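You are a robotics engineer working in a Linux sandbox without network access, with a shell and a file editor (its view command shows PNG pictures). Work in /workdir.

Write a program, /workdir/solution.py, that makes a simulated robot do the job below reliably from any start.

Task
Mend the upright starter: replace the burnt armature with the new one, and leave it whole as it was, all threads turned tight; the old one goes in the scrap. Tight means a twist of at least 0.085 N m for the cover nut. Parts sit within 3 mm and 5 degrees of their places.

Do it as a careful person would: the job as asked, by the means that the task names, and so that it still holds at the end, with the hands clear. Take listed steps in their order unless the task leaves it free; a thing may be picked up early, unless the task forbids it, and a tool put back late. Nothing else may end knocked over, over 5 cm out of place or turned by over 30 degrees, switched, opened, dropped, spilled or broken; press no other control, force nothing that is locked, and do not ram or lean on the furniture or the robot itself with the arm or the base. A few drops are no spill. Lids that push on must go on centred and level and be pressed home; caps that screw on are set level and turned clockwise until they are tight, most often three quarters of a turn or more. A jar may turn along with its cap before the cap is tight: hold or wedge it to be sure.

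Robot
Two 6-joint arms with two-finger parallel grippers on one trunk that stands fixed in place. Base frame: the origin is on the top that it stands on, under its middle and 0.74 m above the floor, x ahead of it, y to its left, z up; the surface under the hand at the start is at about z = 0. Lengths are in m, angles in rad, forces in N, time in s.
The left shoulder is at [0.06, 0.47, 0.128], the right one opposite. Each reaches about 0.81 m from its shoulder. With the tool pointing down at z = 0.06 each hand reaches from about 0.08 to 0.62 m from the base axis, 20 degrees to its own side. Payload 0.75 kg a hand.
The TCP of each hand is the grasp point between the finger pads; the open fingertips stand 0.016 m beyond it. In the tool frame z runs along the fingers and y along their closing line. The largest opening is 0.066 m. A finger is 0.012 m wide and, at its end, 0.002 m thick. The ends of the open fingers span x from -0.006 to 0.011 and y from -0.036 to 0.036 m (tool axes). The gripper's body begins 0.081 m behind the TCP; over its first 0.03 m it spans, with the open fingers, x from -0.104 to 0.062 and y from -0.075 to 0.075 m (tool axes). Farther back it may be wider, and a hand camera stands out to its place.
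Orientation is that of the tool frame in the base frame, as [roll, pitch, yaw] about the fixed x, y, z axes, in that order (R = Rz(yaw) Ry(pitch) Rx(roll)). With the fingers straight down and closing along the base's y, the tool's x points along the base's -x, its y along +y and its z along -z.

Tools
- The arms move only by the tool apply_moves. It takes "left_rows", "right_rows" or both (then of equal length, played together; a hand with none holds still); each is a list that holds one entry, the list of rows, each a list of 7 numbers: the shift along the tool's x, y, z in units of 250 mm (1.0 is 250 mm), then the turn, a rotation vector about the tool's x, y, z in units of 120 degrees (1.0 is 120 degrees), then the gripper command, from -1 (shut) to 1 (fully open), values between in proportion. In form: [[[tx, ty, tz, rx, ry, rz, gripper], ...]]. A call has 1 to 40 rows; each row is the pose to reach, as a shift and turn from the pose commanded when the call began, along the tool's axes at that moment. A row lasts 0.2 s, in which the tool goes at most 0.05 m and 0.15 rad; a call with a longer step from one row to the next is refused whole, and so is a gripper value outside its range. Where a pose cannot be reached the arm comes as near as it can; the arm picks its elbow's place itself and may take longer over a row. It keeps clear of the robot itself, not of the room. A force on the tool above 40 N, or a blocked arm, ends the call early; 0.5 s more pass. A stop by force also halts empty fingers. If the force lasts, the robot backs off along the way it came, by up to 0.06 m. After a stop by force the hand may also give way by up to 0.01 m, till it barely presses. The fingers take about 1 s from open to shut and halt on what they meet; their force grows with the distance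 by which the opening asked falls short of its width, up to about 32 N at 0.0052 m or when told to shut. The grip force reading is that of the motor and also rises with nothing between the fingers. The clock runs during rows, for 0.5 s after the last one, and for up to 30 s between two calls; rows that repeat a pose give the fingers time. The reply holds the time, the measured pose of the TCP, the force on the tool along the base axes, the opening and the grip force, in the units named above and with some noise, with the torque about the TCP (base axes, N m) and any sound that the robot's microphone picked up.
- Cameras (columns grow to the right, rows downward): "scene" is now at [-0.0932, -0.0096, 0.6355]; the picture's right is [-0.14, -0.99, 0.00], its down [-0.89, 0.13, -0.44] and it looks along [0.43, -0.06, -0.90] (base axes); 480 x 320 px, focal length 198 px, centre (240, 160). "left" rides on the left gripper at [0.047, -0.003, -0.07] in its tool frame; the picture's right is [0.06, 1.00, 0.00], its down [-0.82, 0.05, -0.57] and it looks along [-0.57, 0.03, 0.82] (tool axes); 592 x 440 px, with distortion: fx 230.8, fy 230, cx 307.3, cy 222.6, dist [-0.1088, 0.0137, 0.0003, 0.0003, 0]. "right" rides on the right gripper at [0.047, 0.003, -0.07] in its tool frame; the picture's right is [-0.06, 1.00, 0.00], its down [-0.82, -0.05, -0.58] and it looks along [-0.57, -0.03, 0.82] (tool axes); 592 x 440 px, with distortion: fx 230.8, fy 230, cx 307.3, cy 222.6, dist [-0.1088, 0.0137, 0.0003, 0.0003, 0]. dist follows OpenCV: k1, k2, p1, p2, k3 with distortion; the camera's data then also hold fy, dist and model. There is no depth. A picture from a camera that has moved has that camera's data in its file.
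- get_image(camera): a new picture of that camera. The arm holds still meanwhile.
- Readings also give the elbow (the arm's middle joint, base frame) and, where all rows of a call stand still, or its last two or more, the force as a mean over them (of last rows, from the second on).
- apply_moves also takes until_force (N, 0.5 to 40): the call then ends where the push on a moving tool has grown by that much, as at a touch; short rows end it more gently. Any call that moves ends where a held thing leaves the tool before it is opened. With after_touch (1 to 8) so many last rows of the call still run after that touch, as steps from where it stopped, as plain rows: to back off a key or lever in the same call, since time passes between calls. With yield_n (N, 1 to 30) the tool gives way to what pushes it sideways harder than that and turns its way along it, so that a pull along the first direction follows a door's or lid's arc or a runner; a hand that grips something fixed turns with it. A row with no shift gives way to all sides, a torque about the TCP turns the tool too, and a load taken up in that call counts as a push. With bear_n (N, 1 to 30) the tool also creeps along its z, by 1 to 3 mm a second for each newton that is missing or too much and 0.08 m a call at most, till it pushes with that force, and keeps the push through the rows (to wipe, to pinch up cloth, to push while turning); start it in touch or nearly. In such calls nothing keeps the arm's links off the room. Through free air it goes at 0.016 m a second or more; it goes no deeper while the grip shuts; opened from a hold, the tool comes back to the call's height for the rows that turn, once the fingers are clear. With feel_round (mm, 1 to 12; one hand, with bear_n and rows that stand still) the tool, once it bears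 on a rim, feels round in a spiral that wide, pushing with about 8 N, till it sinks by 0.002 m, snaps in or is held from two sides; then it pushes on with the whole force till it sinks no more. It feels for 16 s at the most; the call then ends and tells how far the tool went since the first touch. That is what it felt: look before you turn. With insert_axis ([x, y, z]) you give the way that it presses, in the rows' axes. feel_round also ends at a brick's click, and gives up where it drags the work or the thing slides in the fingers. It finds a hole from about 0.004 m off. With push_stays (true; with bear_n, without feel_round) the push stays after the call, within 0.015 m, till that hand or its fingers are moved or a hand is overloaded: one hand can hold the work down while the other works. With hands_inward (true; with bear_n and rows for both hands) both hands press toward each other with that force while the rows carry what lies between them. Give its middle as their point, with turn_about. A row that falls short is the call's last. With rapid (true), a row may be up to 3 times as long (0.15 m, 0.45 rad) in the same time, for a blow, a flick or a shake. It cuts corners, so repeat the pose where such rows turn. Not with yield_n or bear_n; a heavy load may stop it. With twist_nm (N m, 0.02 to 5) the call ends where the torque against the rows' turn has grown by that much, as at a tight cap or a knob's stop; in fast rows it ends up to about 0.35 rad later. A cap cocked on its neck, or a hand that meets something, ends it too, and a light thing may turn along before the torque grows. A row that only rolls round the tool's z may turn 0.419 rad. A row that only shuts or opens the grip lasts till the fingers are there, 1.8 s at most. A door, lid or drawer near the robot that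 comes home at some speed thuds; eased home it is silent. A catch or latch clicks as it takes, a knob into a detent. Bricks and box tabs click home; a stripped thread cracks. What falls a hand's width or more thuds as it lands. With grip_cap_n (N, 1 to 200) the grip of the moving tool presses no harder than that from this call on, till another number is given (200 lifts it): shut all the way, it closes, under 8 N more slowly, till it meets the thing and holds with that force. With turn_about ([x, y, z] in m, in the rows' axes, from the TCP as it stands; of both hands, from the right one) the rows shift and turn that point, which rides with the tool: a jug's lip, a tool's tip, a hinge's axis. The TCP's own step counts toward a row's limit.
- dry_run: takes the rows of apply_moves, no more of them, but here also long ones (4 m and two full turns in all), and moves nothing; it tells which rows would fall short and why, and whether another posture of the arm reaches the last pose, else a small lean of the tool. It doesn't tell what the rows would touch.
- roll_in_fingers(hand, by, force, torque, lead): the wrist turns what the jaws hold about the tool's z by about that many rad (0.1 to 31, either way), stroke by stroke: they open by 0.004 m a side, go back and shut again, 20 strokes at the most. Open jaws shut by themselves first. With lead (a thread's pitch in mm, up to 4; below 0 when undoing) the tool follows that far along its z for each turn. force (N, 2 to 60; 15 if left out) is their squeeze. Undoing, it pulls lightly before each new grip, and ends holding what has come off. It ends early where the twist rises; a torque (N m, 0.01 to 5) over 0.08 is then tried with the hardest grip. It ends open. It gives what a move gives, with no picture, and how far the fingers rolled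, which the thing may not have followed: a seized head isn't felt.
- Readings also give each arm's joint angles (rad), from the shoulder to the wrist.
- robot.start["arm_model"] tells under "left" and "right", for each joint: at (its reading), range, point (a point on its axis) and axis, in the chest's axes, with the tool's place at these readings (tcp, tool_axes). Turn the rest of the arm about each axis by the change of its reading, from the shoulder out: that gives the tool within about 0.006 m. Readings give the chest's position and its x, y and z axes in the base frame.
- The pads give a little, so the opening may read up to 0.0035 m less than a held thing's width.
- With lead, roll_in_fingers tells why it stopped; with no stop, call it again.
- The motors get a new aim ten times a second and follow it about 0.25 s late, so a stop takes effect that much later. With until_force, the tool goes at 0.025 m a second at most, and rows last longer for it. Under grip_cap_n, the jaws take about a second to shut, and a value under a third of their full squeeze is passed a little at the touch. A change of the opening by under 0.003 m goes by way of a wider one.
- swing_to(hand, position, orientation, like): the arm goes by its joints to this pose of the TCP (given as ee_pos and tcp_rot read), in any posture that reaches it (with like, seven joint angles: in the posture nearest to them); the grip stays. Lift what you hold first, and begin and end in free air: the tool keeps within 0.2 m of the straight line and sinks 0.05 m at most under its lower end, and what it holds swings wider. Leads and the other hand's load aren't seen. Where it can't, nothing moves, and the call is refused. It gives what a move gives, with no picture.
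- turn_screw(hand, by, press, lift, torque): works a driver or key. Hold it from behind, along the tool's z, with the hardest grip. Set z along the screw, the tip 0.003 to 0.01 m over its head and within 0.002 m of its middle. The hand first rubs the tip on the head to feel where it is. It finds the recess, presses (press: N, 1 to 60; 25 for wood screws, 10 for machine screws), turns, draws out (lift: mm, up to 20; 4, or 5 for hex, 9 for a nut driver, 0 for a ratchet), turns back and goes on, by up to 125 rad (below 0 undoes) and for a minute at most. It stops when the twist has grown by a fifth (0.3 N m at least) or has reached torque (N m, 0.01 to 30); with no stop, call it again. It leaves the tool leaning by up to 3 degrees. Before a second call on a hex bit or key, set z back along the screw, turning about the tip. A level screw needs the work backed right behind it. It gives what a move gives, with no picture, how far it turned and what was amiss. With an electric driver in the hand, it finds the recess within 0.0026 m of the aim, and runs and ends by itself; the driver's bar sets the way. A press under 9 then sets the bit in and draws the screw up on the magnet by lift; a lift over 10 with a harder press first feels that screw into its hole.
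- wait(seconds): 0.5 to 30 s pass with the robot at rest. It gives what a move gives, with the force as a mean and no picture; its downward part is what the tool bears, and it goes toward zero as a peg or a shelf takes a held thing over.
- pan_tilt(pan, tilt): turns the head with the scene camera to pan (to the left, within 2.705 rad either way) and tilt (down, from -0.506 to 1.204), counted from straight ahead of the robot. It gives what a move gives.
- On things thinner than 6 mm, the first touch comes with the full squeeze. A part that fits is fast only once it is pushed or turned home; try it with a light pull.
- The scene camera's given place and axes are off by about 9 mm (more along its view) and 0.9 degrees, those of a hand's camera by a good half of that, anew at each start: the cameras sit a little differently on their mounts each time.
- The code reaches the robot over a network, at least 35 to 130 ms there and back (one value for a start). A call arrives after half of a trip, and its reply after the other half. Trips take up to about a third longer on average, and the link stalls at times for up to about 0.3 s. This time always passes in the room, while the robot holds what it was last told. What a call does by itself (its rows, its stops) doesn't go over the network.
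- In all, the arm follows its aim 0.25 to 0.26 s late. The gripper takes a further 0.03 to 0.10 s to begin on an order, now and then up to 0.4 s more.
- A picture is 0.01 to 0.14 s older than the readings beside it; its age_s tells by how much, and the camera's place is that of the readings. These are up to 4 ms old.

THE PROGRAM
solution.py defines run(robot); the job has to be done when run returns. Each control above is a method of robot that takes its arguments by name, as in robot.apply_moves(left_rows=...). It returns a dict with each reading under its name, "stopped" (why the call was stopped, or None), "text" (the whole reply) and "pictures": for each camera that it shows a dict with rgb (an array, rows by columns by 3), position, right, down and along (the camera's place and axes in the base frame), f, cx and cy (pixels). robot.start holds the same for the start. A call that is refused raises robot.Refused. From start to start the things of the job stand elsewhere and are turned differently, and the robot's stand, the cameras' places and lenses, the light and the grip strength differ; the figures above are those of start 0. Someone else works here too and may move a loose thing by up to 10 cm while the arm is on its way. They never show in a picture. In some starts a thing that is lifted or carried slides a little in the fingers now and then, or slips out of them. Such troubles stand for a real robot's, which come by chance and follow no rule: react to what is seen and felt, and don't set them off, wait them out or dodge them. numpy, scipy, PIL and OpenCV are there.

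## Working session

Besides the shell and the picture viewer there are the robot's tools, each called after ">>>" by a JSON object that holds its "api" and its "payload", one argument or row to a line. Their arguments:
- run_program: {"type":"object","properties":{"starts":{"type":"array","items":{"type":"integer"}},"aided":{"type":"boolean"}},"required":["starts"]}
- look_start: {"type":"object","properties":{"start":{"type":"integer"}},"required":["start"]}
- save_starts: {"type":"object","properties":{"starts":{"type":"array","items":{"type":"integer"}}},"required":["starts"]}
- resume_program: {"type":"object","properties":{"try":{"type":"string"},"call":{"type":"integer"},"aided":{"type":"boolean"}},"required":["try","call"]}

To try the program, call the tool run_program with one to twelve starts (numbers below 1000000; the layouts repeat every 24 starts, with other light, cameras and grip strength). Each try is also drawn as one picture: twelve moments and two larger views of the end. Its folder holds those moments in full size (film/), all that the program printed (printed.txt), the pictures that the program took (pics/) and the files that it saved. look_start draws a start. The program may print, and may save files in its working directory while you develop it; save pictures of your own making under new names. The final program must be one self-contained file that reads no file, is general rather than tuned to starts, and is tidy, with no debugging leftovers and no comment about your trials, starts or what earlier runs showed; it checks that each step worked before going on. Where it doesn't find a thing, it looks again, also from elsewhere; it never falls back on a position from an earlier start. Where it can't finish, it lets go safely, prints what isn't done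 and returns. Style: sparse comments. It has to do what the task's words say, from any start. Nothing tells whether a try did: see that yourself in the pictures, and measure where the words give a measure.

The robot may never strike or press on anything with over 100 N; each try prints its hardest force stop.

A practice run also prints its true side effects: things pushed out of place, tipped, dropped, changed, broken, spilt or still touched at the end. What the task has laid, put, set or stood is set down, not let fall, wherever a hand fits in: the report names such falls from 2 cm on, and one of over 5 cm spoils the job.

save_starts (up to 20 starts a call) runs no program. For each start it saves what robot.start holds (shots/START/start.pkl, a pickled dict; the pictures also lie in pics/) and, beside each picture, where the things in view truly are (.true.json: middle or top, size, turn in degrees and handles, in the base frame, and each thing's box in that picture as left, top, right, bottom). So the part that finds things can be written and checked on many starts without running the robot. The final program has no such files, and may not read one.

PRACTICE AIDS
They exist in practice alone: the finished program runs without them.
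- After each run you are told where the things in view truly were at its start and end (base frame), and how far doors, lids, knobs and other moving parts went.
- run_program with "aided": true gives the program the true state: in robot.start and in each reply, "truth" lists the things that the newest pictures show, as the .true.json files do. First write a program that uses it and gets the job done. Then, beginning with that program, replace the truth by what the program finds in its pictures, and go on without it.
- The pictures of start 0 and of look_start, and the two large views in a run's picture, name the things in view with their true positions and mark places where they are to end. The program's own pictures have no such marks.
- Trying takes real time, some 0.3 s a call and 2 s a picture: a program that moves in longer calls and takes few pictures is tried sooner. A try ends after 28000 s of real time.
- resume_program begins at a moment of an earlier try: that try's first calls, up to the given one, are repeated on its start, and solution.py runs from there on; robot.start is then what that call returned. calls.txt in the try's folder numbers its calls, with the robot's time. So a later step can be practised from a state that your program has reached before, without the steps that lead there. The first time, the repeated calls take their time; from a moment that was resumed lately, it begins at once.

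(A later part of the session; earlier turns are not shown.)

```bash
cd /workdir/src; cat e_room.py f_job.py
```

```text
# ---------------------------------------------------------------- clearance

def hand_points():
    """Points on the left finger when shut, and on the gripper's body."""
    tip = np.array([(-2, 0, 16.5), (9, 0, 16.5), (-2, 2.5, 16.5), (9, 2.5, 16.5)])
    heel = np.array([(-24, 6, -45), (21, 6, -45), (-24, 25, -45), (21, 26, -45)])
    ends = [tip + (heel - tip) * t for t in np.linspace(0, 1, 14) ** 1.3]
    finger = [end[i] + (end[i + 1] - end[i]) * t for end in ends for i in (0, 2) for t in (0, 0.33, 0.67, 1)]
    finger = np.vstack([finger, lattice([-24, -9, 6, 21], [6, 18, 30], [-54, -63, -72, -81])])
    body = [lattice([-30, -15, 0, 15, 30], np.arange(-72, 73, 12), [-84, -112]),
            lattice([30, 45, 60], [-18, -6, 6, 18], [-61, -76, -91, -112]),
            lattice([-105, -88, -70, -50], [-22, -7, 7, 22], [-96, -116, -137]),
            lattice([-32, 0, 32], [-42, -14, 14, 42], [-135, -160, -185, -210])]
    return finger * MM, np.vstack(body) * MM


def tower(*storeys):
    s, z = Shape(), 0
    for r, top in storeys:
        s.cylinder(r, z, top)
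        z = top
    return s


FINGER, BODY = hand_points()
STANDS = [(tower((50, 60), (33, 103)), UPRIGHT, 0.005), (tower((18, 550)), tipped(-12, -5, 100), 0.012),
          *((tower((105, 85), (60, 170)), pose((0.06, y, 0)), 0.01) for y in (-0.47, 0.47))]


class Room:
    """The things that a hand must keep clear of, as (shape, pose, margin)."""

    def __init__(self, things, floor):
        self.floor = floor
        things = things + STANDS
        self.things = [(Shape((shape, T)).solids, T[:3, 3], shape.size(), margin) for shape, T, margin in things]

    def distance(self, points, radii):
        least = (points[:, 2] - radii).min() - self.floor
        for solids, centre, size, margin in self.things:
            near = norm(points - centre) < size + 0.04 + radii
            if near.any():
                P, r = points[near], radii[near] + margin
                least = min(least, *(((P @ N.T - d).max(1) - r).min() for N, d in solids))
        return min(least, 0.03)

    def clearance(self, arm, q, opening, load=np.zeros((0, 3))):
        """How much room the arm has at these readings, with points of a load in the tool frame."""
        T, finger = arm.tool(q), FINGER + opening / 2 * Y
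        wrist, elbow = apply(T, -HAND * Z), arm.shoulder + rot(arm.sign * q[0] * Z) @ rot(q[1] * Y) @ UPPER
        points = np.vstack([apply(T, np.vstack([finger, finger * [1, -1, 1], load, BODY])), np.linspace(wrist, elbow, 6)])
        return self.distance(points, np.repeat([0, 0.005, 0.045], [2 * len(finger) + len(load), len(BODY), 6]))

    def admits(self, arm, poses, opening, ease=0.0):
        """Whether the tool can pass through these poses; ease up to 1 asks for room to spare."""
        return arm.reaches(*poses, margin=0.01 + 0.12 * max(ease, 0)) and all(
            self.clearance(arm, arm.joints(T), opening) > 0.002 * ease for T in poses)

    def route(self, arm, goal, opening, load):
        """Joint angles to pass on the way to goal, with the arm drawn up as far as needed."""
        room = lambda q: self.clearance(arm, q, opening, load)
        ends = [(arm.tool(q), room(q)) for q in (arm.q, goal)]
        lifts, best = (0, 0.08, 0.18, 0.3, 0.45, 0.65), (-np.inf, None)
        for a, b in sorted(((a, b) for a in lifts for b in lifts), key=sum):
            stops = [arm.q, arm.drawn_up(arm.q, a), arm.drawn_up(goal, b), goal]
            spare = np.inf
            for q in (q for p in zip(stops, stops[1:]) for q in np.linspace(*p, int(norm(p[1] - p[0]) / 0.025) + 2)):
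                T = arm.tool(q)
                needed = min(0.025, *(there + 0.12 * norm(gap(E, T) * [1, 1, 0.3, 0.1, 0.1, 0.1]) for E, there in ends))
                low = apply(T, np.vstack([load, TIP * Z]))[:, 2].min() - min(
                    0.06, *(0.5 * norm(gap(E, T)[:2]) for E, _ in ends))
                spare = min(spare, room(q) - needed + 0.003, low + 0.003)
                if spare < min(best[0], 0):
                    break
            best = max(best, (spare, stops), key=first)
            if spare >= 0:
                break
        if best[0] < -0.02:
            raise Trouble(f"the {arm.side} arm finds no free way")
        return best[1]


# ---------------------------------------------------------------- grips

HOVER = 0.035


class Grip:
    """The ways that a part may sit in the tool, the opening to come with, and the readings when held.

    With swing, the part turns between the fingers through these angles from its rest, one end on the table.
    """

    def __init__(self, height, depth, tilts, wide, least, most, across=3.4, rolls=(0,), slopes=(0.7, 2), swing=(), fits=False):
        self.wide, self.least, self.most, self.slopes, self.fits = wide, least, most, slopes, fits
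        self.point, self.swing = height * MM * Z, np.array(swing) * DEG
        pad = pose(np.array([across * MM, 0, TIP - depth * MM]))
        self.holds = [pad @ inv(spin(roll * DEG) @ tipped(tilt, 0, height) @ pose(R=DOWN) @ spin(flip * np.pi))
                      for roll, (flip, tilt) in product(rolls, tilts)]

    def holding(self, opening):
        return self.least < opening < self.most

    def suits(self, place):
        return self.slopes[0] < place[2, 2] < self.slopes[1]

    def swings(self, place):
        return place[2, 2] < 0.5 if self is COMMUTATOR_GRIP else self.rights(place)

    def rights(self, place):
        """Whether it sets an overturned part upright at this place."""
        return len(self.swing) > 0 and place[2, 2] > 0.7 and not self.suits(place)


def both_ways(*tilts):
    return [(flip, tilt) for tilt in tilts for flip in (0, 1)]


OVERTURNED = (-2, -0.7)
LEANS = both_ways(0, 6, -6, 12, -12, 20, -20)
SLANTS = [(flip, -tilt) for tilts in ((30, 38, 22), (46, 14, 54)) for flip in (0, 1) for tilt in tilts]
NUT_GRIP = Grip(7, 3.5, [(0, 0)], 0.022, 0.008, 0.0135, across=0, fits=True)
LOOSE_NUT_GRIPS = [
    Grip(9.5, 3, both_ways(25, 40, 55), 0.02, 0.008, 0.0135),
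    Grip(9, -1, both_ways(-56, -62, -80, -98, -120, -140), 0.022, 0.008, 0.015, slopes=(-0.7, 0.7)),
    Grip(7, -1, [(0.5, -98), (1.5, -98)], 0.023, 0.012, 0.016, rolls=(0, 25, -25, 45, -45), slopes=(-0.7, 0.7)),
    Grip(5, 3, both_ways(-150, -170, -130), 0.024, 0.008, 0.016, slopes=OVERTURNED)]
COVER_GRIPS = [
    Grip(8, 4, LEANS, OPEN, 0.047, 0.054, fits=True),
    Grip(8, 4, both_ways(130, -130, 124, -124, 136, -136), OPEN, 0.047, 0.054, slopes=OVERTURNED, swing=(28, 45, 62, 78)),
    Grip(8, 4, both_ways(180, 160, -160), OPEN, 0.047, 0.054, slopes=OVERTURNED),
    Grip(8, 4, both_ways(-80, -70, -90), OPEN, 0.047, 0.054, rolls=range(-160, 161, 20), slopes=(-0.7, 0.7), swing=[30])]
PLATE_GRIPS = [
    Grip(8.6, 3, LEANS, 0.056, 0.039, 0.044, fits=True),
    Grip(0, 4, both_ways(130, -130, 136, -136), 0.064, 0.047, 0.054, slopes=OVERTURNED, swing=(30, 48, 65, 82)),
    Grip(1.5, 4, both_ways(180, 160, -160), 0.064, 0.047, 0.054, slopes=OVERTURNED)]
COMMUTATOR_GRIP = Grip(96.5, 4.5, SLANTS, 0.0285, 0.0185, 0.024, slopes=(-0.3, 2), swing=range(0, 61, 10), fits=True)
CORE_GRIP = Grip(60, 6, both_ways(-90, -75, -105, -60, -120), 0.045, 0.033, 0.039, rolls=(0, 16, -16), slopes=(-0.5, 0.5))


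# ---------------------------------------------------------------- seeing

class Thing:
    def __init__(self, name, shape, rests=(UPRIGHT,), margin=0.006):
        self.name, self.shape, self.rests, self.margin = name, shape, rests, margin
        self.pose = None

    def rest(self, T):
        return min(self.rests, key=lambda rest: norm((rest - T)[2, :3] * [0.1, 0.1, 1]))

    def foot(self, T=None):
        """The frame on the table under it."""
        T = self.pose if T is None else T
        return T @ inv(self.rest(T))


class Part(Thing):
    """A part of the starter: it meets its guides at the height entry, and is free of the starter at clear."""

    def __init__(self, name, shape, grips, seat, entry, clear, turns, rests, weight=0.0):
        super().__init__(name, shape, rests)
        self.seat, self.entry, self.clear = pose(np.array(seat) * MM), entry * MM, clear * MM
        self.grips, self.turns, self.weight = grips, turns, weight

    def lift(self, place):
        """How far it must rise from this place to hang clear."""
        return max(self.clear - place[2, 3], 0.012) if place[2, 2] > 0.7 and place[2, 3] > 0.018 else HOVER

    def way(self, place, grip, hold):
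        """Tool poses from its rest at place till it hangs clear."""
        if not grip.swings(place):
            rise = self.lift(place)
            return [raised(place, z) @ inv(hold) for z in np.linspace(0, rise, int(rise / 0.04) + 2)]
        already = np.arcsin(place[2, 2]) if self.weight else 0
        poses = self.tilted(place, np.cross(Z, (place @ inv(hold))[:3, 2]), grip.swing * (1 - already / grip.swing[-1]))
        tools = [pose(apply(W, grip.point) - apply(poses[-1], grip.point)) @ poses[-1] @ inv(hold) for W in poses]
        return tools + [raised(tools[-1], 0.015)]

    def tilted(self, place, axis, angles):
        """Its poses when tipped about a level axis, with its far end staying on the table."""
        P, turns = self.shape.points() @ place[:3, :3].T, np.outer(angles, axis / norm(axis))
        Qs = [P @ rot(turn).T for turn in turns]
        end = Qs[-1][:, 2].argmin()
        return [nudge(place, np.r_[(P - Q)[end, :2], P[:, 2].min() - Q[:, 2].min(), turn]) for Q, turn in zip(Qs, turns)]

    def on_table(self, place):
        return self.foot(place)[2, 3] < 0.02

    def alike(self, T):
        """The poses in which it is as it is at T. If it is round and lies, its y axis is taken level."""
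        if abs(T[2, 2]) < 0.7 and self.turns > 1:
            return [T @ spin(heading(-T[2, :2]))]
        return [T @ spin(2 * np.pi * k / self.turns) for k in range(self.turns)]


def table_places(xs, ys, pitch):
    return lattice(np.arange(*xs, pitch), np.arange(*ys, pitch), 0)


class Bench:
    """The robot, and what it knows of the things before it."""

    def __init__(self, robot):
        self.robot, self.belief = robot, Belief()
        self.arms = [Arm(self, side) for side in ("left", "right")]
        self.nuts = [Part("cover nut", NUT, [NUT_GRIP, *LOOSE_NUT_GRIPS], (k * STUD_X, 0, NUT_Z),
                          STUD_TOP, 166, 12, NUT_RESTS) for k in (-1, 1)]
        self.cover = Part("end cover", COVER, COVER_GRIPS, (0, 0, COVER_Z), STUD_TOP - 20, 165, 1, COVER_RESTS)
        self.plate = Part("brush plate", PLATE, PLATE_GRIPS, (0, 0, PLATE_Z), STUD_TOP, 168, 1, PLATE_RESTS)
        self.burnt, self.new = (
            Part(name, shape, [CORE_GRIP, COMMUTATOR_GRIP], (0, 0, ARMATURE_Z), PLATE_Z, 125, 24, [LYING, UPRIGHT], 4.4)
            for name, shape in (("burnt armature", BURNT), ("new armature", NEW)))
        self.block, self.tray = Thing("block", BLOCK), Thing("scrap tray", TRAY, margin=0.004)
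        self.leaflet = Thing("leaflet", LEAFLET, margin=0.01)
        self.fitted = [self.burnt, self.plate, self.cover, *self.nuts]
        self.things = [*self.fitted, self.new, self.block, self.tray, self.leaflet]
        self.head_error = np.zeros(3)
        self.bare = None

    def call(self, name, **arguments):
        reply = getattr(self.robot, name)(**arguments)
        for arm in self.arms:
            arm.read(reply)
        return reply

    def picture(self, camera):
        return Picture(self.robot.get_image(camera=camera)["pictures"][camera])

    def where(self, thing):
        return self.belief.starter() @ thing.seat if thing in self.fitted else thing.pose

    def starter_shape(self):
        return Shape((HOUSING, UPRIGHT), *((part.shape, part.seat) for part in self.fitted))

    def room(self, without=None):
        """All obstacles but this one, which tells how high the table is there."""
        there = [thing for thing in self.things if thing is not without and self.where(thing) is not None]
        floor = without.foot()[2, 3] if without and without.pose is not None else 0
        return Room([(HOUSING, self.belief.starter(), 0.002)] + [
            (thing.shape, self.where(thing), 0.002 if thing in self.fitted else thing.margin) for thing in there],
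            min(floor, 0))

    def travel(self, arm, goal, opening=OPEN):
        """Swing to a pose round whatever is in the way, with empty fingers this wide. The other arm makes room."""
        for other in self.arms:
            if other is not arm and norm(other.q - PARK) > 0.2:
                self.move(other, PARK)
        if not arm.held:
            if opening > arm.opening + 0.002 and self.room().clearance(arm, arm.q, opening) < 0.005:
                arm.glide(raised(arm.tool(), 0.025))
            arm.grip = opening
        self.move(arm, arm.joints(goal))

    def move(self, arm, goal):
        if norm(goal - arm.q) > 0.003:
            arm.swing(*self.room().route(arm, goal, max(arm.opening, arm.grip), arm.burden())[1:])

    def overview(self, pan=-0.1, tilt=1.03):
        self.call("pan_tilt", pan=pan, tilt=tilt)
        picture = self.picture("scene")
        picture.camera[:3, 3] += self.head_error
        return picture

    def survey(self):
        """Find everything with the head camera, and learn both arms' errors at the starter."""
        for arm in self.arms:
            arm.sync()
            arm.swing(arm.q - 0.15 * np.eye(6)[1], PARK)
        starter = Thing("starter", self.starter_shape())
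        sought = {starter: ((0.05, 0.55), (-0.35, 0.35), 0.012), self.new: ((0, 0.6), (-0.5, 0.4), 0.007),
                  self.block: ((0, 0.6), (-0.5, 0.25), 0.01), self.tray: ((0, 0.6), (-0.65, 0.3), 0.012),
                  self.leaflet: ((0.2, 0.7), (-0.3, 0.3), 0.015)}
        scores = dict.fromkeys(sought, 0.25)
        for view in ((-0.1, 1.03), (-0.45, 0.95), (0.25, 1.15)):
            picture = self.overview(*view)
            self.bare = self.bare or picture
            for thing in [thing for thing in sought if scores[thing] < 0.5]:
                yaws = np.arange(-45, 46, 5) if thing is self.leaflet else np.arange(0, 360, 15)
                score, T = hunt(picture, thing.shape, thing.rests[:1], table_places(*sought[thing]), 0.003, yaws * DEG)
                if score > scores[thing]:
                    scores[thing], thing.pose = score, flat(thing.foot(T)) @ thing.rest(T)
            if min(scores.values()) >= 0.5:
                break
        for thing in (starter, self.new, self.tray):
            if thing.pose is None:
                raise Trouble(f"the {thing.name} isn't found")
        self.belief.place_starter(starter.pose, 0.015, 2 * DEG)
        for arm in sorted(self.arms, key=lambda arm: -norm(arm.shoulder - starter.pose[:3, 3])):
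            self.calibrate(arm)
        self.head_error = (self.belief.starter() - starter.pose)[:3, 3]
        self.bare.camera[:3, 3] += self.head_error
        for thing in self.things:
            if thing.pose is not None:
                thing.pose = pose(self.head_error) @ thing.pose

    def calibrate(self, arm):
        self.sight_fingers(arm)
        seen = 0
        for turn, pitch, roll, up in ((0, 0.25, 0, 0.1), (1.3, 0, 0.3, 0.07), (2.6, -0.3, 0, 0.06), (-0.2, 0, -0.3, 0.05),
                                      (-1.3, 0.3, 0, 0.06), (-2.6, 0, 0, 0.05)):
            top, room = apply(self.belief.starter(), STUD_TOP * MM * Z), self.room()
            outward = heading(top - arm.shoulder)
            for lean in np.arange(0, 1, 0.15):
                R = rot(outward * Z) @ rot(-lean * Y) @ rot(turn * Z) @ rot(-pitch * Y) @ rot(roll * X) @ DOWN
                T = pose(top - R[:, 2] * (up + TIP), R)
                if arm.reaches(T, margin=0.06) and room.clearance(arm, arm.joints(T), OPEN) > 0.015:
                    self.travel(arm, T)
                    seen += self.sight(arm, arm.look())
                    break
        if seen < 2:
            raise Trouble(f"the {arm.side} hand's camera doesn't find the starter")

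    def learn(self, picture, shape, predict, states, slack, least):
        """Fit a shape where the belief predicts it in the camera's frame, and correct the belief."""
        T, H = self.belief.linearise(predict, states)
        prior = H @ self.belief.P @ H.T + slack
        for widen in (2 * (np.trace(prior[:3, :3]) > 0.002 ** 2), 6):
            start = seek(picture, shape, T, widen * prior) if widen else None
            found, posterior, share = refine(picture, shape, T, prior, start)
            self.report("learn", share, gap(T, found), prior)
            if share > least:
                self.belief.learn(H, prior, gap(T, found), posterior)
                return True
        return False

    def sight_fingers(self, arm):
        return self.learn(self.picture(arm.side), finger_shape(arm.opening), lambda: inv(arm.mount()),
                          arm.states[MOUNT], spread(0.3 * MM, 0.2 * DEG), 0.6)

    def sight(self, arm, picture):
        for shift, turn, least in ((0.15 * MM, 0.07 * DEG, 0.42), (5 * MM, 3 * DEG, 0.33)):
            self.belief.doubt_starter(shift, turn)
            if self.learn(picture, self.starter_shape(), lambda: inv(arm.tool() @ arm.mount()) @ self.belief.starter(),
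                          [0, 1, 2, *arm.states], spread(0.15 * MM, 0.05 * DEG), least):
                picture.camera = arm.tool() @ arm.mount()
                return True
        return False

    def fit(self, picture, thing, T, slack=0.002, tilt=0.4 * DEG):
        """Fit a loose thing near T. Gives how well it matches, and its pose."""
        picture = picture.behind(self.starter_shape(), self.belief.starter())
        doubt = pivoted(spread([0.008, 0.008, slack], [tilt, tilt, 5 * DEG]), (T - thing.foot(T))[:3, 3])
        found, share = match(picture, thing.shape, T, doubt)
        likeness = picture.likeness(thing.shape, inv(picture.camera) @ found)
        self.report("spot " + thing.name, share, gap(T, found), doubt, likeness, found[2, 2])
        return share * (likeness >= 0), found

    def spot(self, picture, thing):
        """Find a loose thing near its known place. A part may also lean on something, or have toppled."""
        share, found = self.fit(picture, thing, thing.pose)
        if isinstance(thing, Part) and share < 0.68:
            others = [self.fit(picture, thing, thing.pose, 0.005, 10 * DEG)]
            places = thing.foot()[:3, 3] + table_places((-0.02, 0.021), (-0.02, 0.021), 0.002)
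            for rest in [] if thing.weight else thing.rests:
                others.append(self.fit(picture, thing, hunt(picture, thing.shape, [rest], places, 0.002, tries=3)[1]))
            other = max(others, key=first)
            if other[0] > share + 0.06:
                share, found = other
        if share > 0.4:
            thing.pose = found
        return share > 0.4

    def sight_held(self, arm, picture, guided):
        """Fit the held part in the tool. On its guides it can't have turned far."""
        tool, pad, shape = arm.tool(), np.array([0.0034, 0, TIP - 0.005]), arm.held.shape
        picture = picture.behind(self.starter_shape(), self.belief.starter())
        best = (0.35, None)
        for slide, pivot in [(0.002, 3 * DEG)] + [(0.006, 15 * DEG)] * (not guided):
            doubt = pivoted(spread([slide, 0.4 * MM, slide], [1 * DEG, pivot, 1.5 * DEG]), arm.hold[:3, 3] - pad)
            found, share = match(picture, shape, tool @ arm.hold, turned(doubt, tool[:3, :3]))
            self.report("held " + arm.held.name, share, gap(arm.hold, inv(tool) @ found), doubt)
            if share > best[0]:
                best = (share + 0.05, inv(tool) @ found)
            if share > 0.55:
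                break
        if best[1] is not None:
            arm.hold = best[1]
        return best[1] is not None
```

```bash
cd /workdir/src; sed -n 1,300p g_job.py
```

```text
# ---------------------------------------------------------------- handling

LIGHT_GRIP = 10
LOOKOUTS = lattice([0.12, 0.28, 0.44], [-0.33, -0.11, 0.11, 0.33], 0)
PROBES = np.array([(0, 0), (0, 0), (1, 0), (-1, 0), (0, 1), (0, -1), (1.4, 1.4), (-1.4, -1.4), (1.4, -1.4), (-1.4, 1.4)])


class Hands(Bench):
    """Finding, taking and placing parts."""

    def seats(self, part):
        return part.alike(self.belief.starter() @ part.seat)

    def free_places(self, part, rest=None):
        """Poses on bare table, away from all things."""
        xs, ys = np.arange(-0.05, 0.6, 0.005), np.arange(-0.5, 0.4, 0.005)
        grid = lattice(xs, ys, 0)
        seen = apply(inv(self.bare.camera), grid)
        bare = (self.bare.sample(self.bare.plain(), seen) > 0.5) & self.bare.shows(seen)
        bare = cv2.medianBlur(np.uint8(bare).reshape(len(ys), len(xs)), 3)
        free = 0.005 * cv2.distanceTransform(np.pad(bare, 1), cv2.DIST_L2, 5)[1:-1, 1:-1].ravel() + 0.005
        coarse = (grid[:, 0] > 0.03) & (abs(grid[:, 1]) < 0.3) & (np.round(grid[:, :2] / 0.005) % 4 == 0).all(1)
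        grid, free = grid[coarse], free[coarse]
        things = [(HOUSING, self.belief.starter())] + [(thing.shape, thing.pose) for thing in self.others(part)]
        for shape, T in things:
            free = np.minimum(free, norm(grid[:, None, :2] - apply(T, shape.points())[:, :2]).min(1))
        need = min(0.05 if part in self.nuts else 0.075 if part.weight else 0.065, np.sort(free)[-40])
        rest = part.rests[0] if rest is None else rest
        return [pose(p) @ spin(a) @ rest for p in grid[free >= need] for a in np.arange(12) * 30 * DEG]

    def others(self, part, within=np.inf):
        """The loose things round a part, nearest first."""
        here = np.zeros(3) if part.pose is None else part.foot()[:3, 3]
        distance = lambda thing: norm((apply(thing.pose, thing.shape.points()) - here)[:, :2]).min()
        loose = [thing for thing in self.things if thing.pose is not None and thing is not part]
        return sorted((thing for thing in loose if distance(thing) < within), key=distance)

    def ways(self, part, sources, targets, eases=(1, 0.4, 0)):
        """Arms, grips and holds that take a part from one of the sources to one of the targets, best first."""
        room = self.room(part)
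        arms = sorted(self.arms, key=lambda arm: norm(arm.shoulder - self.where(part)[:3, 3]))
        loose = part not in self.fitted and part.on_table(targets[0])
        grips = [grip for grip in part.grips if grip.suits(sources[0]) and (loose or grip.fits)]
        for ease, grip in product(eases, grips):
            for hold, arm in product(grip.holds, arms):
                fits = lambda place: room.admits(arm, part.way(place, grip, hold), grip.wide, ease)
                some = lambda places: filter(fits, places[::len(places) // 150 * 2 + 1])
                if next(some(sources), None) is not None and next(some(targets), None) is not None:
                    yield from ((arm, grip, hold, source) for source in some(sources))

    def plan(self, part, targets):
        here = self.where(part)
        outward = here[:3, 3] - min((arm.shoulder for arm in self.arms), key=lambda at: norm(at - here[:3, 3]))
        sources = sorted(part.alike(here), key=lambda T: -T[:3, 0] @ outward)
        return next(self.ways(part, sources, targets), None) if targets else None

    def choose(self, arm, places):
        """The place for the held part that takes the least motion and leaves the fingers room."""
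        room, way = self.room(), lambda place: arm.held.way(place, arm.style, arm.hold)
        effort = lambda place: norm((arm.joints(way(place)[-1]) - arm.q) * [1, 1, 0.6, 0.4, 0.4, 0.15])
        spare = lambda place: min(room.clearance(arm, arm.joints(raised(way(place)[0], 0.008)), arm.style.wide), 0.005)
        cost = lambda place: effort(place) - (0 if arm.held.on_table(place) else 500 * spare(place))
        for ease, place in product((1, 0.4, 0, -0.5, -1.5), sorted(places, key=cost)):
            if room.admits(arm, way(place), arm.style.wide, ease):
                return place
        raise Trouble(f"the {arm.held.name} can't be put in place as it is held")

    # Finding

    def find(self, arm, thing):
        picture = arm.look()
        if thing in self.fitted:
            if not self.sight(arm, picture):
                self.find_starter()
        elif not self.spot(picture, thing):
            self.search(thing)

    def find_starter(self):
        for arm in self.arms:
            self.move(arm, PARK)
        x, y = self.belief.starter()[:2, 3]
        places = table_places((x - 0.13, x + 0.13), (y - 0.13, y + 0.13), 0.008)
        score, T = hunt(self.overview(), self.starter_shape(), [UPRIGHT], places, 0.003)
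        if score < 0.3:
            raise Trouble("the starter isn't found")
        turn = wrap(heading(T[:3, 0]) - heading(self.belief.starter()[:3, 0]), np.pi)
        self.belief.place_starter(pose(T[:3, 3], self.belief.starter()[:3, :3]) @ spin(turn), 0.006, 2 * DEG)

    def look_over(self, place, heights=(0.17, 0.22, 0.27)):
        """Bring a hand's camera over this place. Gives the arm."""
        room = self.room()
        arms = sorted(self.arms, key=lambda arm: (bool(arm.held), norm(arm.shoulder - place)))
        for height, lean, arm in product(heights, (0, 0.3, -0.3, 0.6), arms):
            R = rot(heading(place - arm.shoulder) * Z) @ rot(-lean * Y) @ DOWN
            T = pose(place - R @ [0.02 - 0.3 * height, 0, height], R)
            if arm.reaches(T, margin=0.06) and room.clearance(arm, arm.joints(T), OPEN, arm.burden()) > 0.02:
                self.travel(arm, T)
                return arm

    def guesses(self, thing, last):
        """Look round the last place, on the starter and all over the table. Yields likely poses of a thing."""
        top = apply(self.belief.starter(), PLATE_Z * MM * Z)
        for place in sorted([last, top, *LOOKOUTS], key=lambda at: norm((at - last)[:2]) - 0.04 * (at is top)):
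            arm = self.look_over(place) if place is not top or isinstance(thing, Part) else None
            if arm and place is top:
                picture = arm.look()
                self.sight(arm, picture)
                seat = self.belief.starter() @ thing.seat
                fits = [self.fit(picture, thing, raised(seat, z), 0.004, 6 * DEG)
                        for z in np.arange(0, min(thing.entry - seat[2, 3] + 0.008, 0.04), 0.008)]
                score, T = max(((share * (T[2, 3] > seat[2, 3] - 0.0025), T) for share, T in fits), key=first)
            elif arm:
                places = place + table_places((-0.15, 0.15), (-0.15, 0.15), thing.shape.size() / 25 + 0.003)
                picture = arm.look().behind(self.starter_shape(), self.belief.starter())
                score, T = hunt(picture, thing.shape, thing.rests, self.grounded(places, thing), 0.003, tries=6)
                self.report("search " + thing.name, score, gap(pose(last), T), np.eye(6))
            if arm and score > 0.36:
                yield T

    def search(self, thing):
        """Find a loose thing that isn't where it was, and make sure of it from close by."""
        last, thing.pose = thing.pose, None
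        try:
            for T in self.guesses(thing, flat(thing.foot(last))[:3, 3]):
                thing.pose = T @ spin(np.pi) if T[2, 2] > 0.7 and T[:3, 0] @ last[:3, 0] < 0 else T
                arm = self.look_over(thing.foot()[:3, 3], 0.06 + thing.shape.size() / 2 + np.arange(4) * 0.04)
                if arm and self.spot(arm.look(), thing) and self.apart(thing, thing.foot()[:3, 3]):
                    last = thing.pose
                    return
                thing.pose = None
        finally:
            thing.pose = last
        raise Trouble(f"the {thing.name} isn't found")

    def grounded(self, places, thing):
        """Places raised onto what is there, without those that other parts take up."""
        for T, half, height in ((self.belief.starter(), (75, 58), 10.5), (self.tray.pose, (76, 51), 4)):
            if isinstance(thing, Part):
                places[(abs(apply(inv(T), places)[:, :2]) < np.array(half) * MM).all(1), 2] = height * MM
        return places[self.apart(thing, places)]

    def apart(self, thing, places):
        """Which of these places aren't those of a part that could be taken for this one."""
        free = np.ones(places.shape[:-1], bool)
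        for other in self.others(thing) if isinstance(thing, Part) else []:
            if isinstance(other, Part) and (thing in self.nuts or other not in self.nuts):
                free &= norm((places - other.foot()[:3, 3])[..., :2]) > (0.014 if other in self.nuts else 0.026)
        return free

    def inspect(self, part):
        """Look closely at a loose part and the things round it, so that the hand may come nearer to them."""
        arm = self.look_over(part.foot()[:3, 3], (0.13, 0.17, 0.22))
        if arm:
            picture = arm.look()
            for thing in self.others(part, 0.12):
                if self.spot(picture, thing):
                    thing.margin = 0.003
            if not self.spot(picture, part):
                self.search(part)

    # Taking

    def approach(self, part, targets):
        """Bring open fingers round the part."""
        arm = grip = hold = None
        for _ in range(6):
            here = self.where(part)
            if not (arm and grip.suits(here) and self.room(part).admits(arm, part.way(here, grip, hold), grip.wide)):
                plan = self.plan(part, targets)
                if plan is None:
                    raise Trouble(f"no hand can move the {part.name}")
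                arm, grip, hold, here = plan
                if part in self.fitted:
                    part.seat = inv(self.belief.starter()) @ here
                else:
                    part.pose = here
            self.travel(arm, raised(part.way(here, grip, hold)[0], min(HOVER, part.lift(here))), grip.wide)
            over = arm.q
            self.find(arm, part)
            if norm(gap(here, self.where(part)) * [1, 1, 1, 0.03, 0.03, 0.03]) < 0.0035 and norm(arm.q - over) < 0.02:
                T = part.way(self.where(part), grip, hold)[0]
                arm.glide(raised(T, 0.01), T, step=0.005)
                arm.settle(T, within=0.7 * MM)
                self.trace(arm, "round " + part.name, T)
                if norm(gap(T, arm.tool())[:3]) < 0.003:
                    return arm, grip, hold
                arm.glide(raised(arm.tool(), HOVER), free=False)
        raise Trouble(f"the fingers don't get round the {part.name}")

    def take(self, part, targets):
        arm, grip, hold = self.approach(part, targets)
        place = self.where(part)
        if part in self.nuts and abs(place[2, 2]) < 0.7:
            arm.lower(0.014, step=0.003, lag=0.004)
            arm.relax()
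            hold = inv(arm.tool()) @ place
        arm.fingers(0, LIGHT_GRIP if grip.swings(place) else 200)
        self.possess(arm, part, grip, hold)
        path = part.way(place, grip, hold)[1:]
        if grip.swings(place):
            arm.glide(*path[:-1], step=0.005, free=False)
            arm.fingers(0)
            path = path[-1:]
        arm.glide(*path, step=0.005, free=False)
        self.trace(arm, "lifted", path[-1])
        self.watch(arm)
        return arm

    def fetch(self, part, targets):
        """Take a loose part so that it can go to one of the targets, and first make that possible."""
        for attempt in range(6):
            if self.plan(part, targets):
                break
            if attempt:
                self.make_way(part, targets)
            else:
                self.inspect(part)
        return self.take(part, targets)

    def relays(self, part, targets):
        """Sets of places from which a part comes nearer to its targets, best first."""
        for rest, lean in zip(part.rests, NUT_LEANS if part in self.nuts else part.rests[:1 if part.weight else 2]):
            free = self.free_places(part, rest)
            for places in ([way[-1] for way in islice(self.ways(part, free, targets, eases=(0.5,)), 60)], free):
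                targets = [T @ inv(rest) @ lean for T in places]
                yield from (places, targets)

    def make_way(self, part, targets):
        """Lay a part where or how it is easier to take, or else move a part that is next to it."""
        for thing in [part, *(other for other in self.others(part, 0.08) if isinstance(other, Part))]:
            for places in self.relays(part, targets) if thing is part else [self.free_places(thing)]:
                if self.plan(thing, places):
                    return self.lay(self.take(thing, places), places)

    def possess(self, arm, part, grip, hold):
        self.trace(arm, "pinched")
        if not grip.holding(arm.opening):
            raise Trouble(f"the fingers miss the {part.name}")
        arm.held, arm.style, arm.hold, arm.load, part.pose = part, grip, hold, part.weight, None
        if part in self.fitted:
            self.fitted.remove(part)

    def watch(self, arm, strict=False, guided=False):
        """See how the held part sits in the fingers. Gives the picture of what is round it."""
        if arm.opening < EMPTY or strict and not arm.style.holding(arm.opening):
            raise Trouble(f"the {arm.held.name} has slipped")
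        picture = arm.look()
        if not self.sight_held(arm, picture, guided) and strict:
            raise Trouble(f"the {arm.held.name} isn't seen in the hand")
        return picture.behind(arm.held.shape, arm.tool() @ arm.hold)

    # Placing

    def carry(self, arm, places, above=0.0):
        """Bring the held part over one of these places. Gives that place and a picture from there."""
        for _ in range(4):
            place, hold = self.choose(arm, places), arm.hold
            self.travel(arm, raised(arm.held.way(place, arm.style, hold)[-1], above))
            picture = self.watch(arm)
            if norm(gap(hold, arm.hold)[3:]) < 4 * DEG:
                return place, picture
        raise Trouble(f"the {arm.held.name} doesn't keep still in the fingers")

    def lay(self, arm, places):
        self.put_down(arm, self.carry(arm, places)[0])

    def put_down(self, arm, place):
        part, grip = arm.held, arm.style
        path = part.way(place, grip, arm.hold)[::-1]
        if grip.rights(place):
            arm.glide(path[0], step=0.006)
            arm.fingers(0, LIGHT_GRIP)
            arm.glide(*path[1:], step=0.003, free=False)
            arm.fingers(grip.wide)
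            arm.held, part.pose = None, place
            arm.glide(arm.tool() @ pose(-HOVER * Z), step=0.006)
        else:
            arm.glide(*path[:-1], raised(path[-1], 0.007), step=0.006, free=False)
            arm.hold = inv(path[-1]) @ place
            height = gap(path[-1], arm.tool())[2]
            arm.lower(height + 0.01, step=0.003, lag=0.003 if grip.swings(place) else 0.005, clear=height - 0.005)
            self.release(arm)
            part.pose = raised(flat(part.foot()), min(part.foot()[2, 3], 0.008)) @ part.rest(part.pose)
        self.find(arm, part)

    def release(self, arm):
        part, arm.load = arm.held, 0.0
        arm.relax()
        pose_left = arm.tool() @ arm.hold
        arm.fingers(arm.style.wide)
        arm.held, part.pose = None, pose_left
        arm.glide(raised(arm.tool(), min(HOVER, part.lift(part.pose))), step=0.006)

    def insert(self, arm):
        """Lower the held part onto its seat, feeling round where it is stopped on the way."""
        part = arm.held
        place, picture = self.carry(arm, self.seats(part))
        part.seat = inv(self.belief.starter()) @ place
        if not self.sight(arm, picture):
            self.find_starter()
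```

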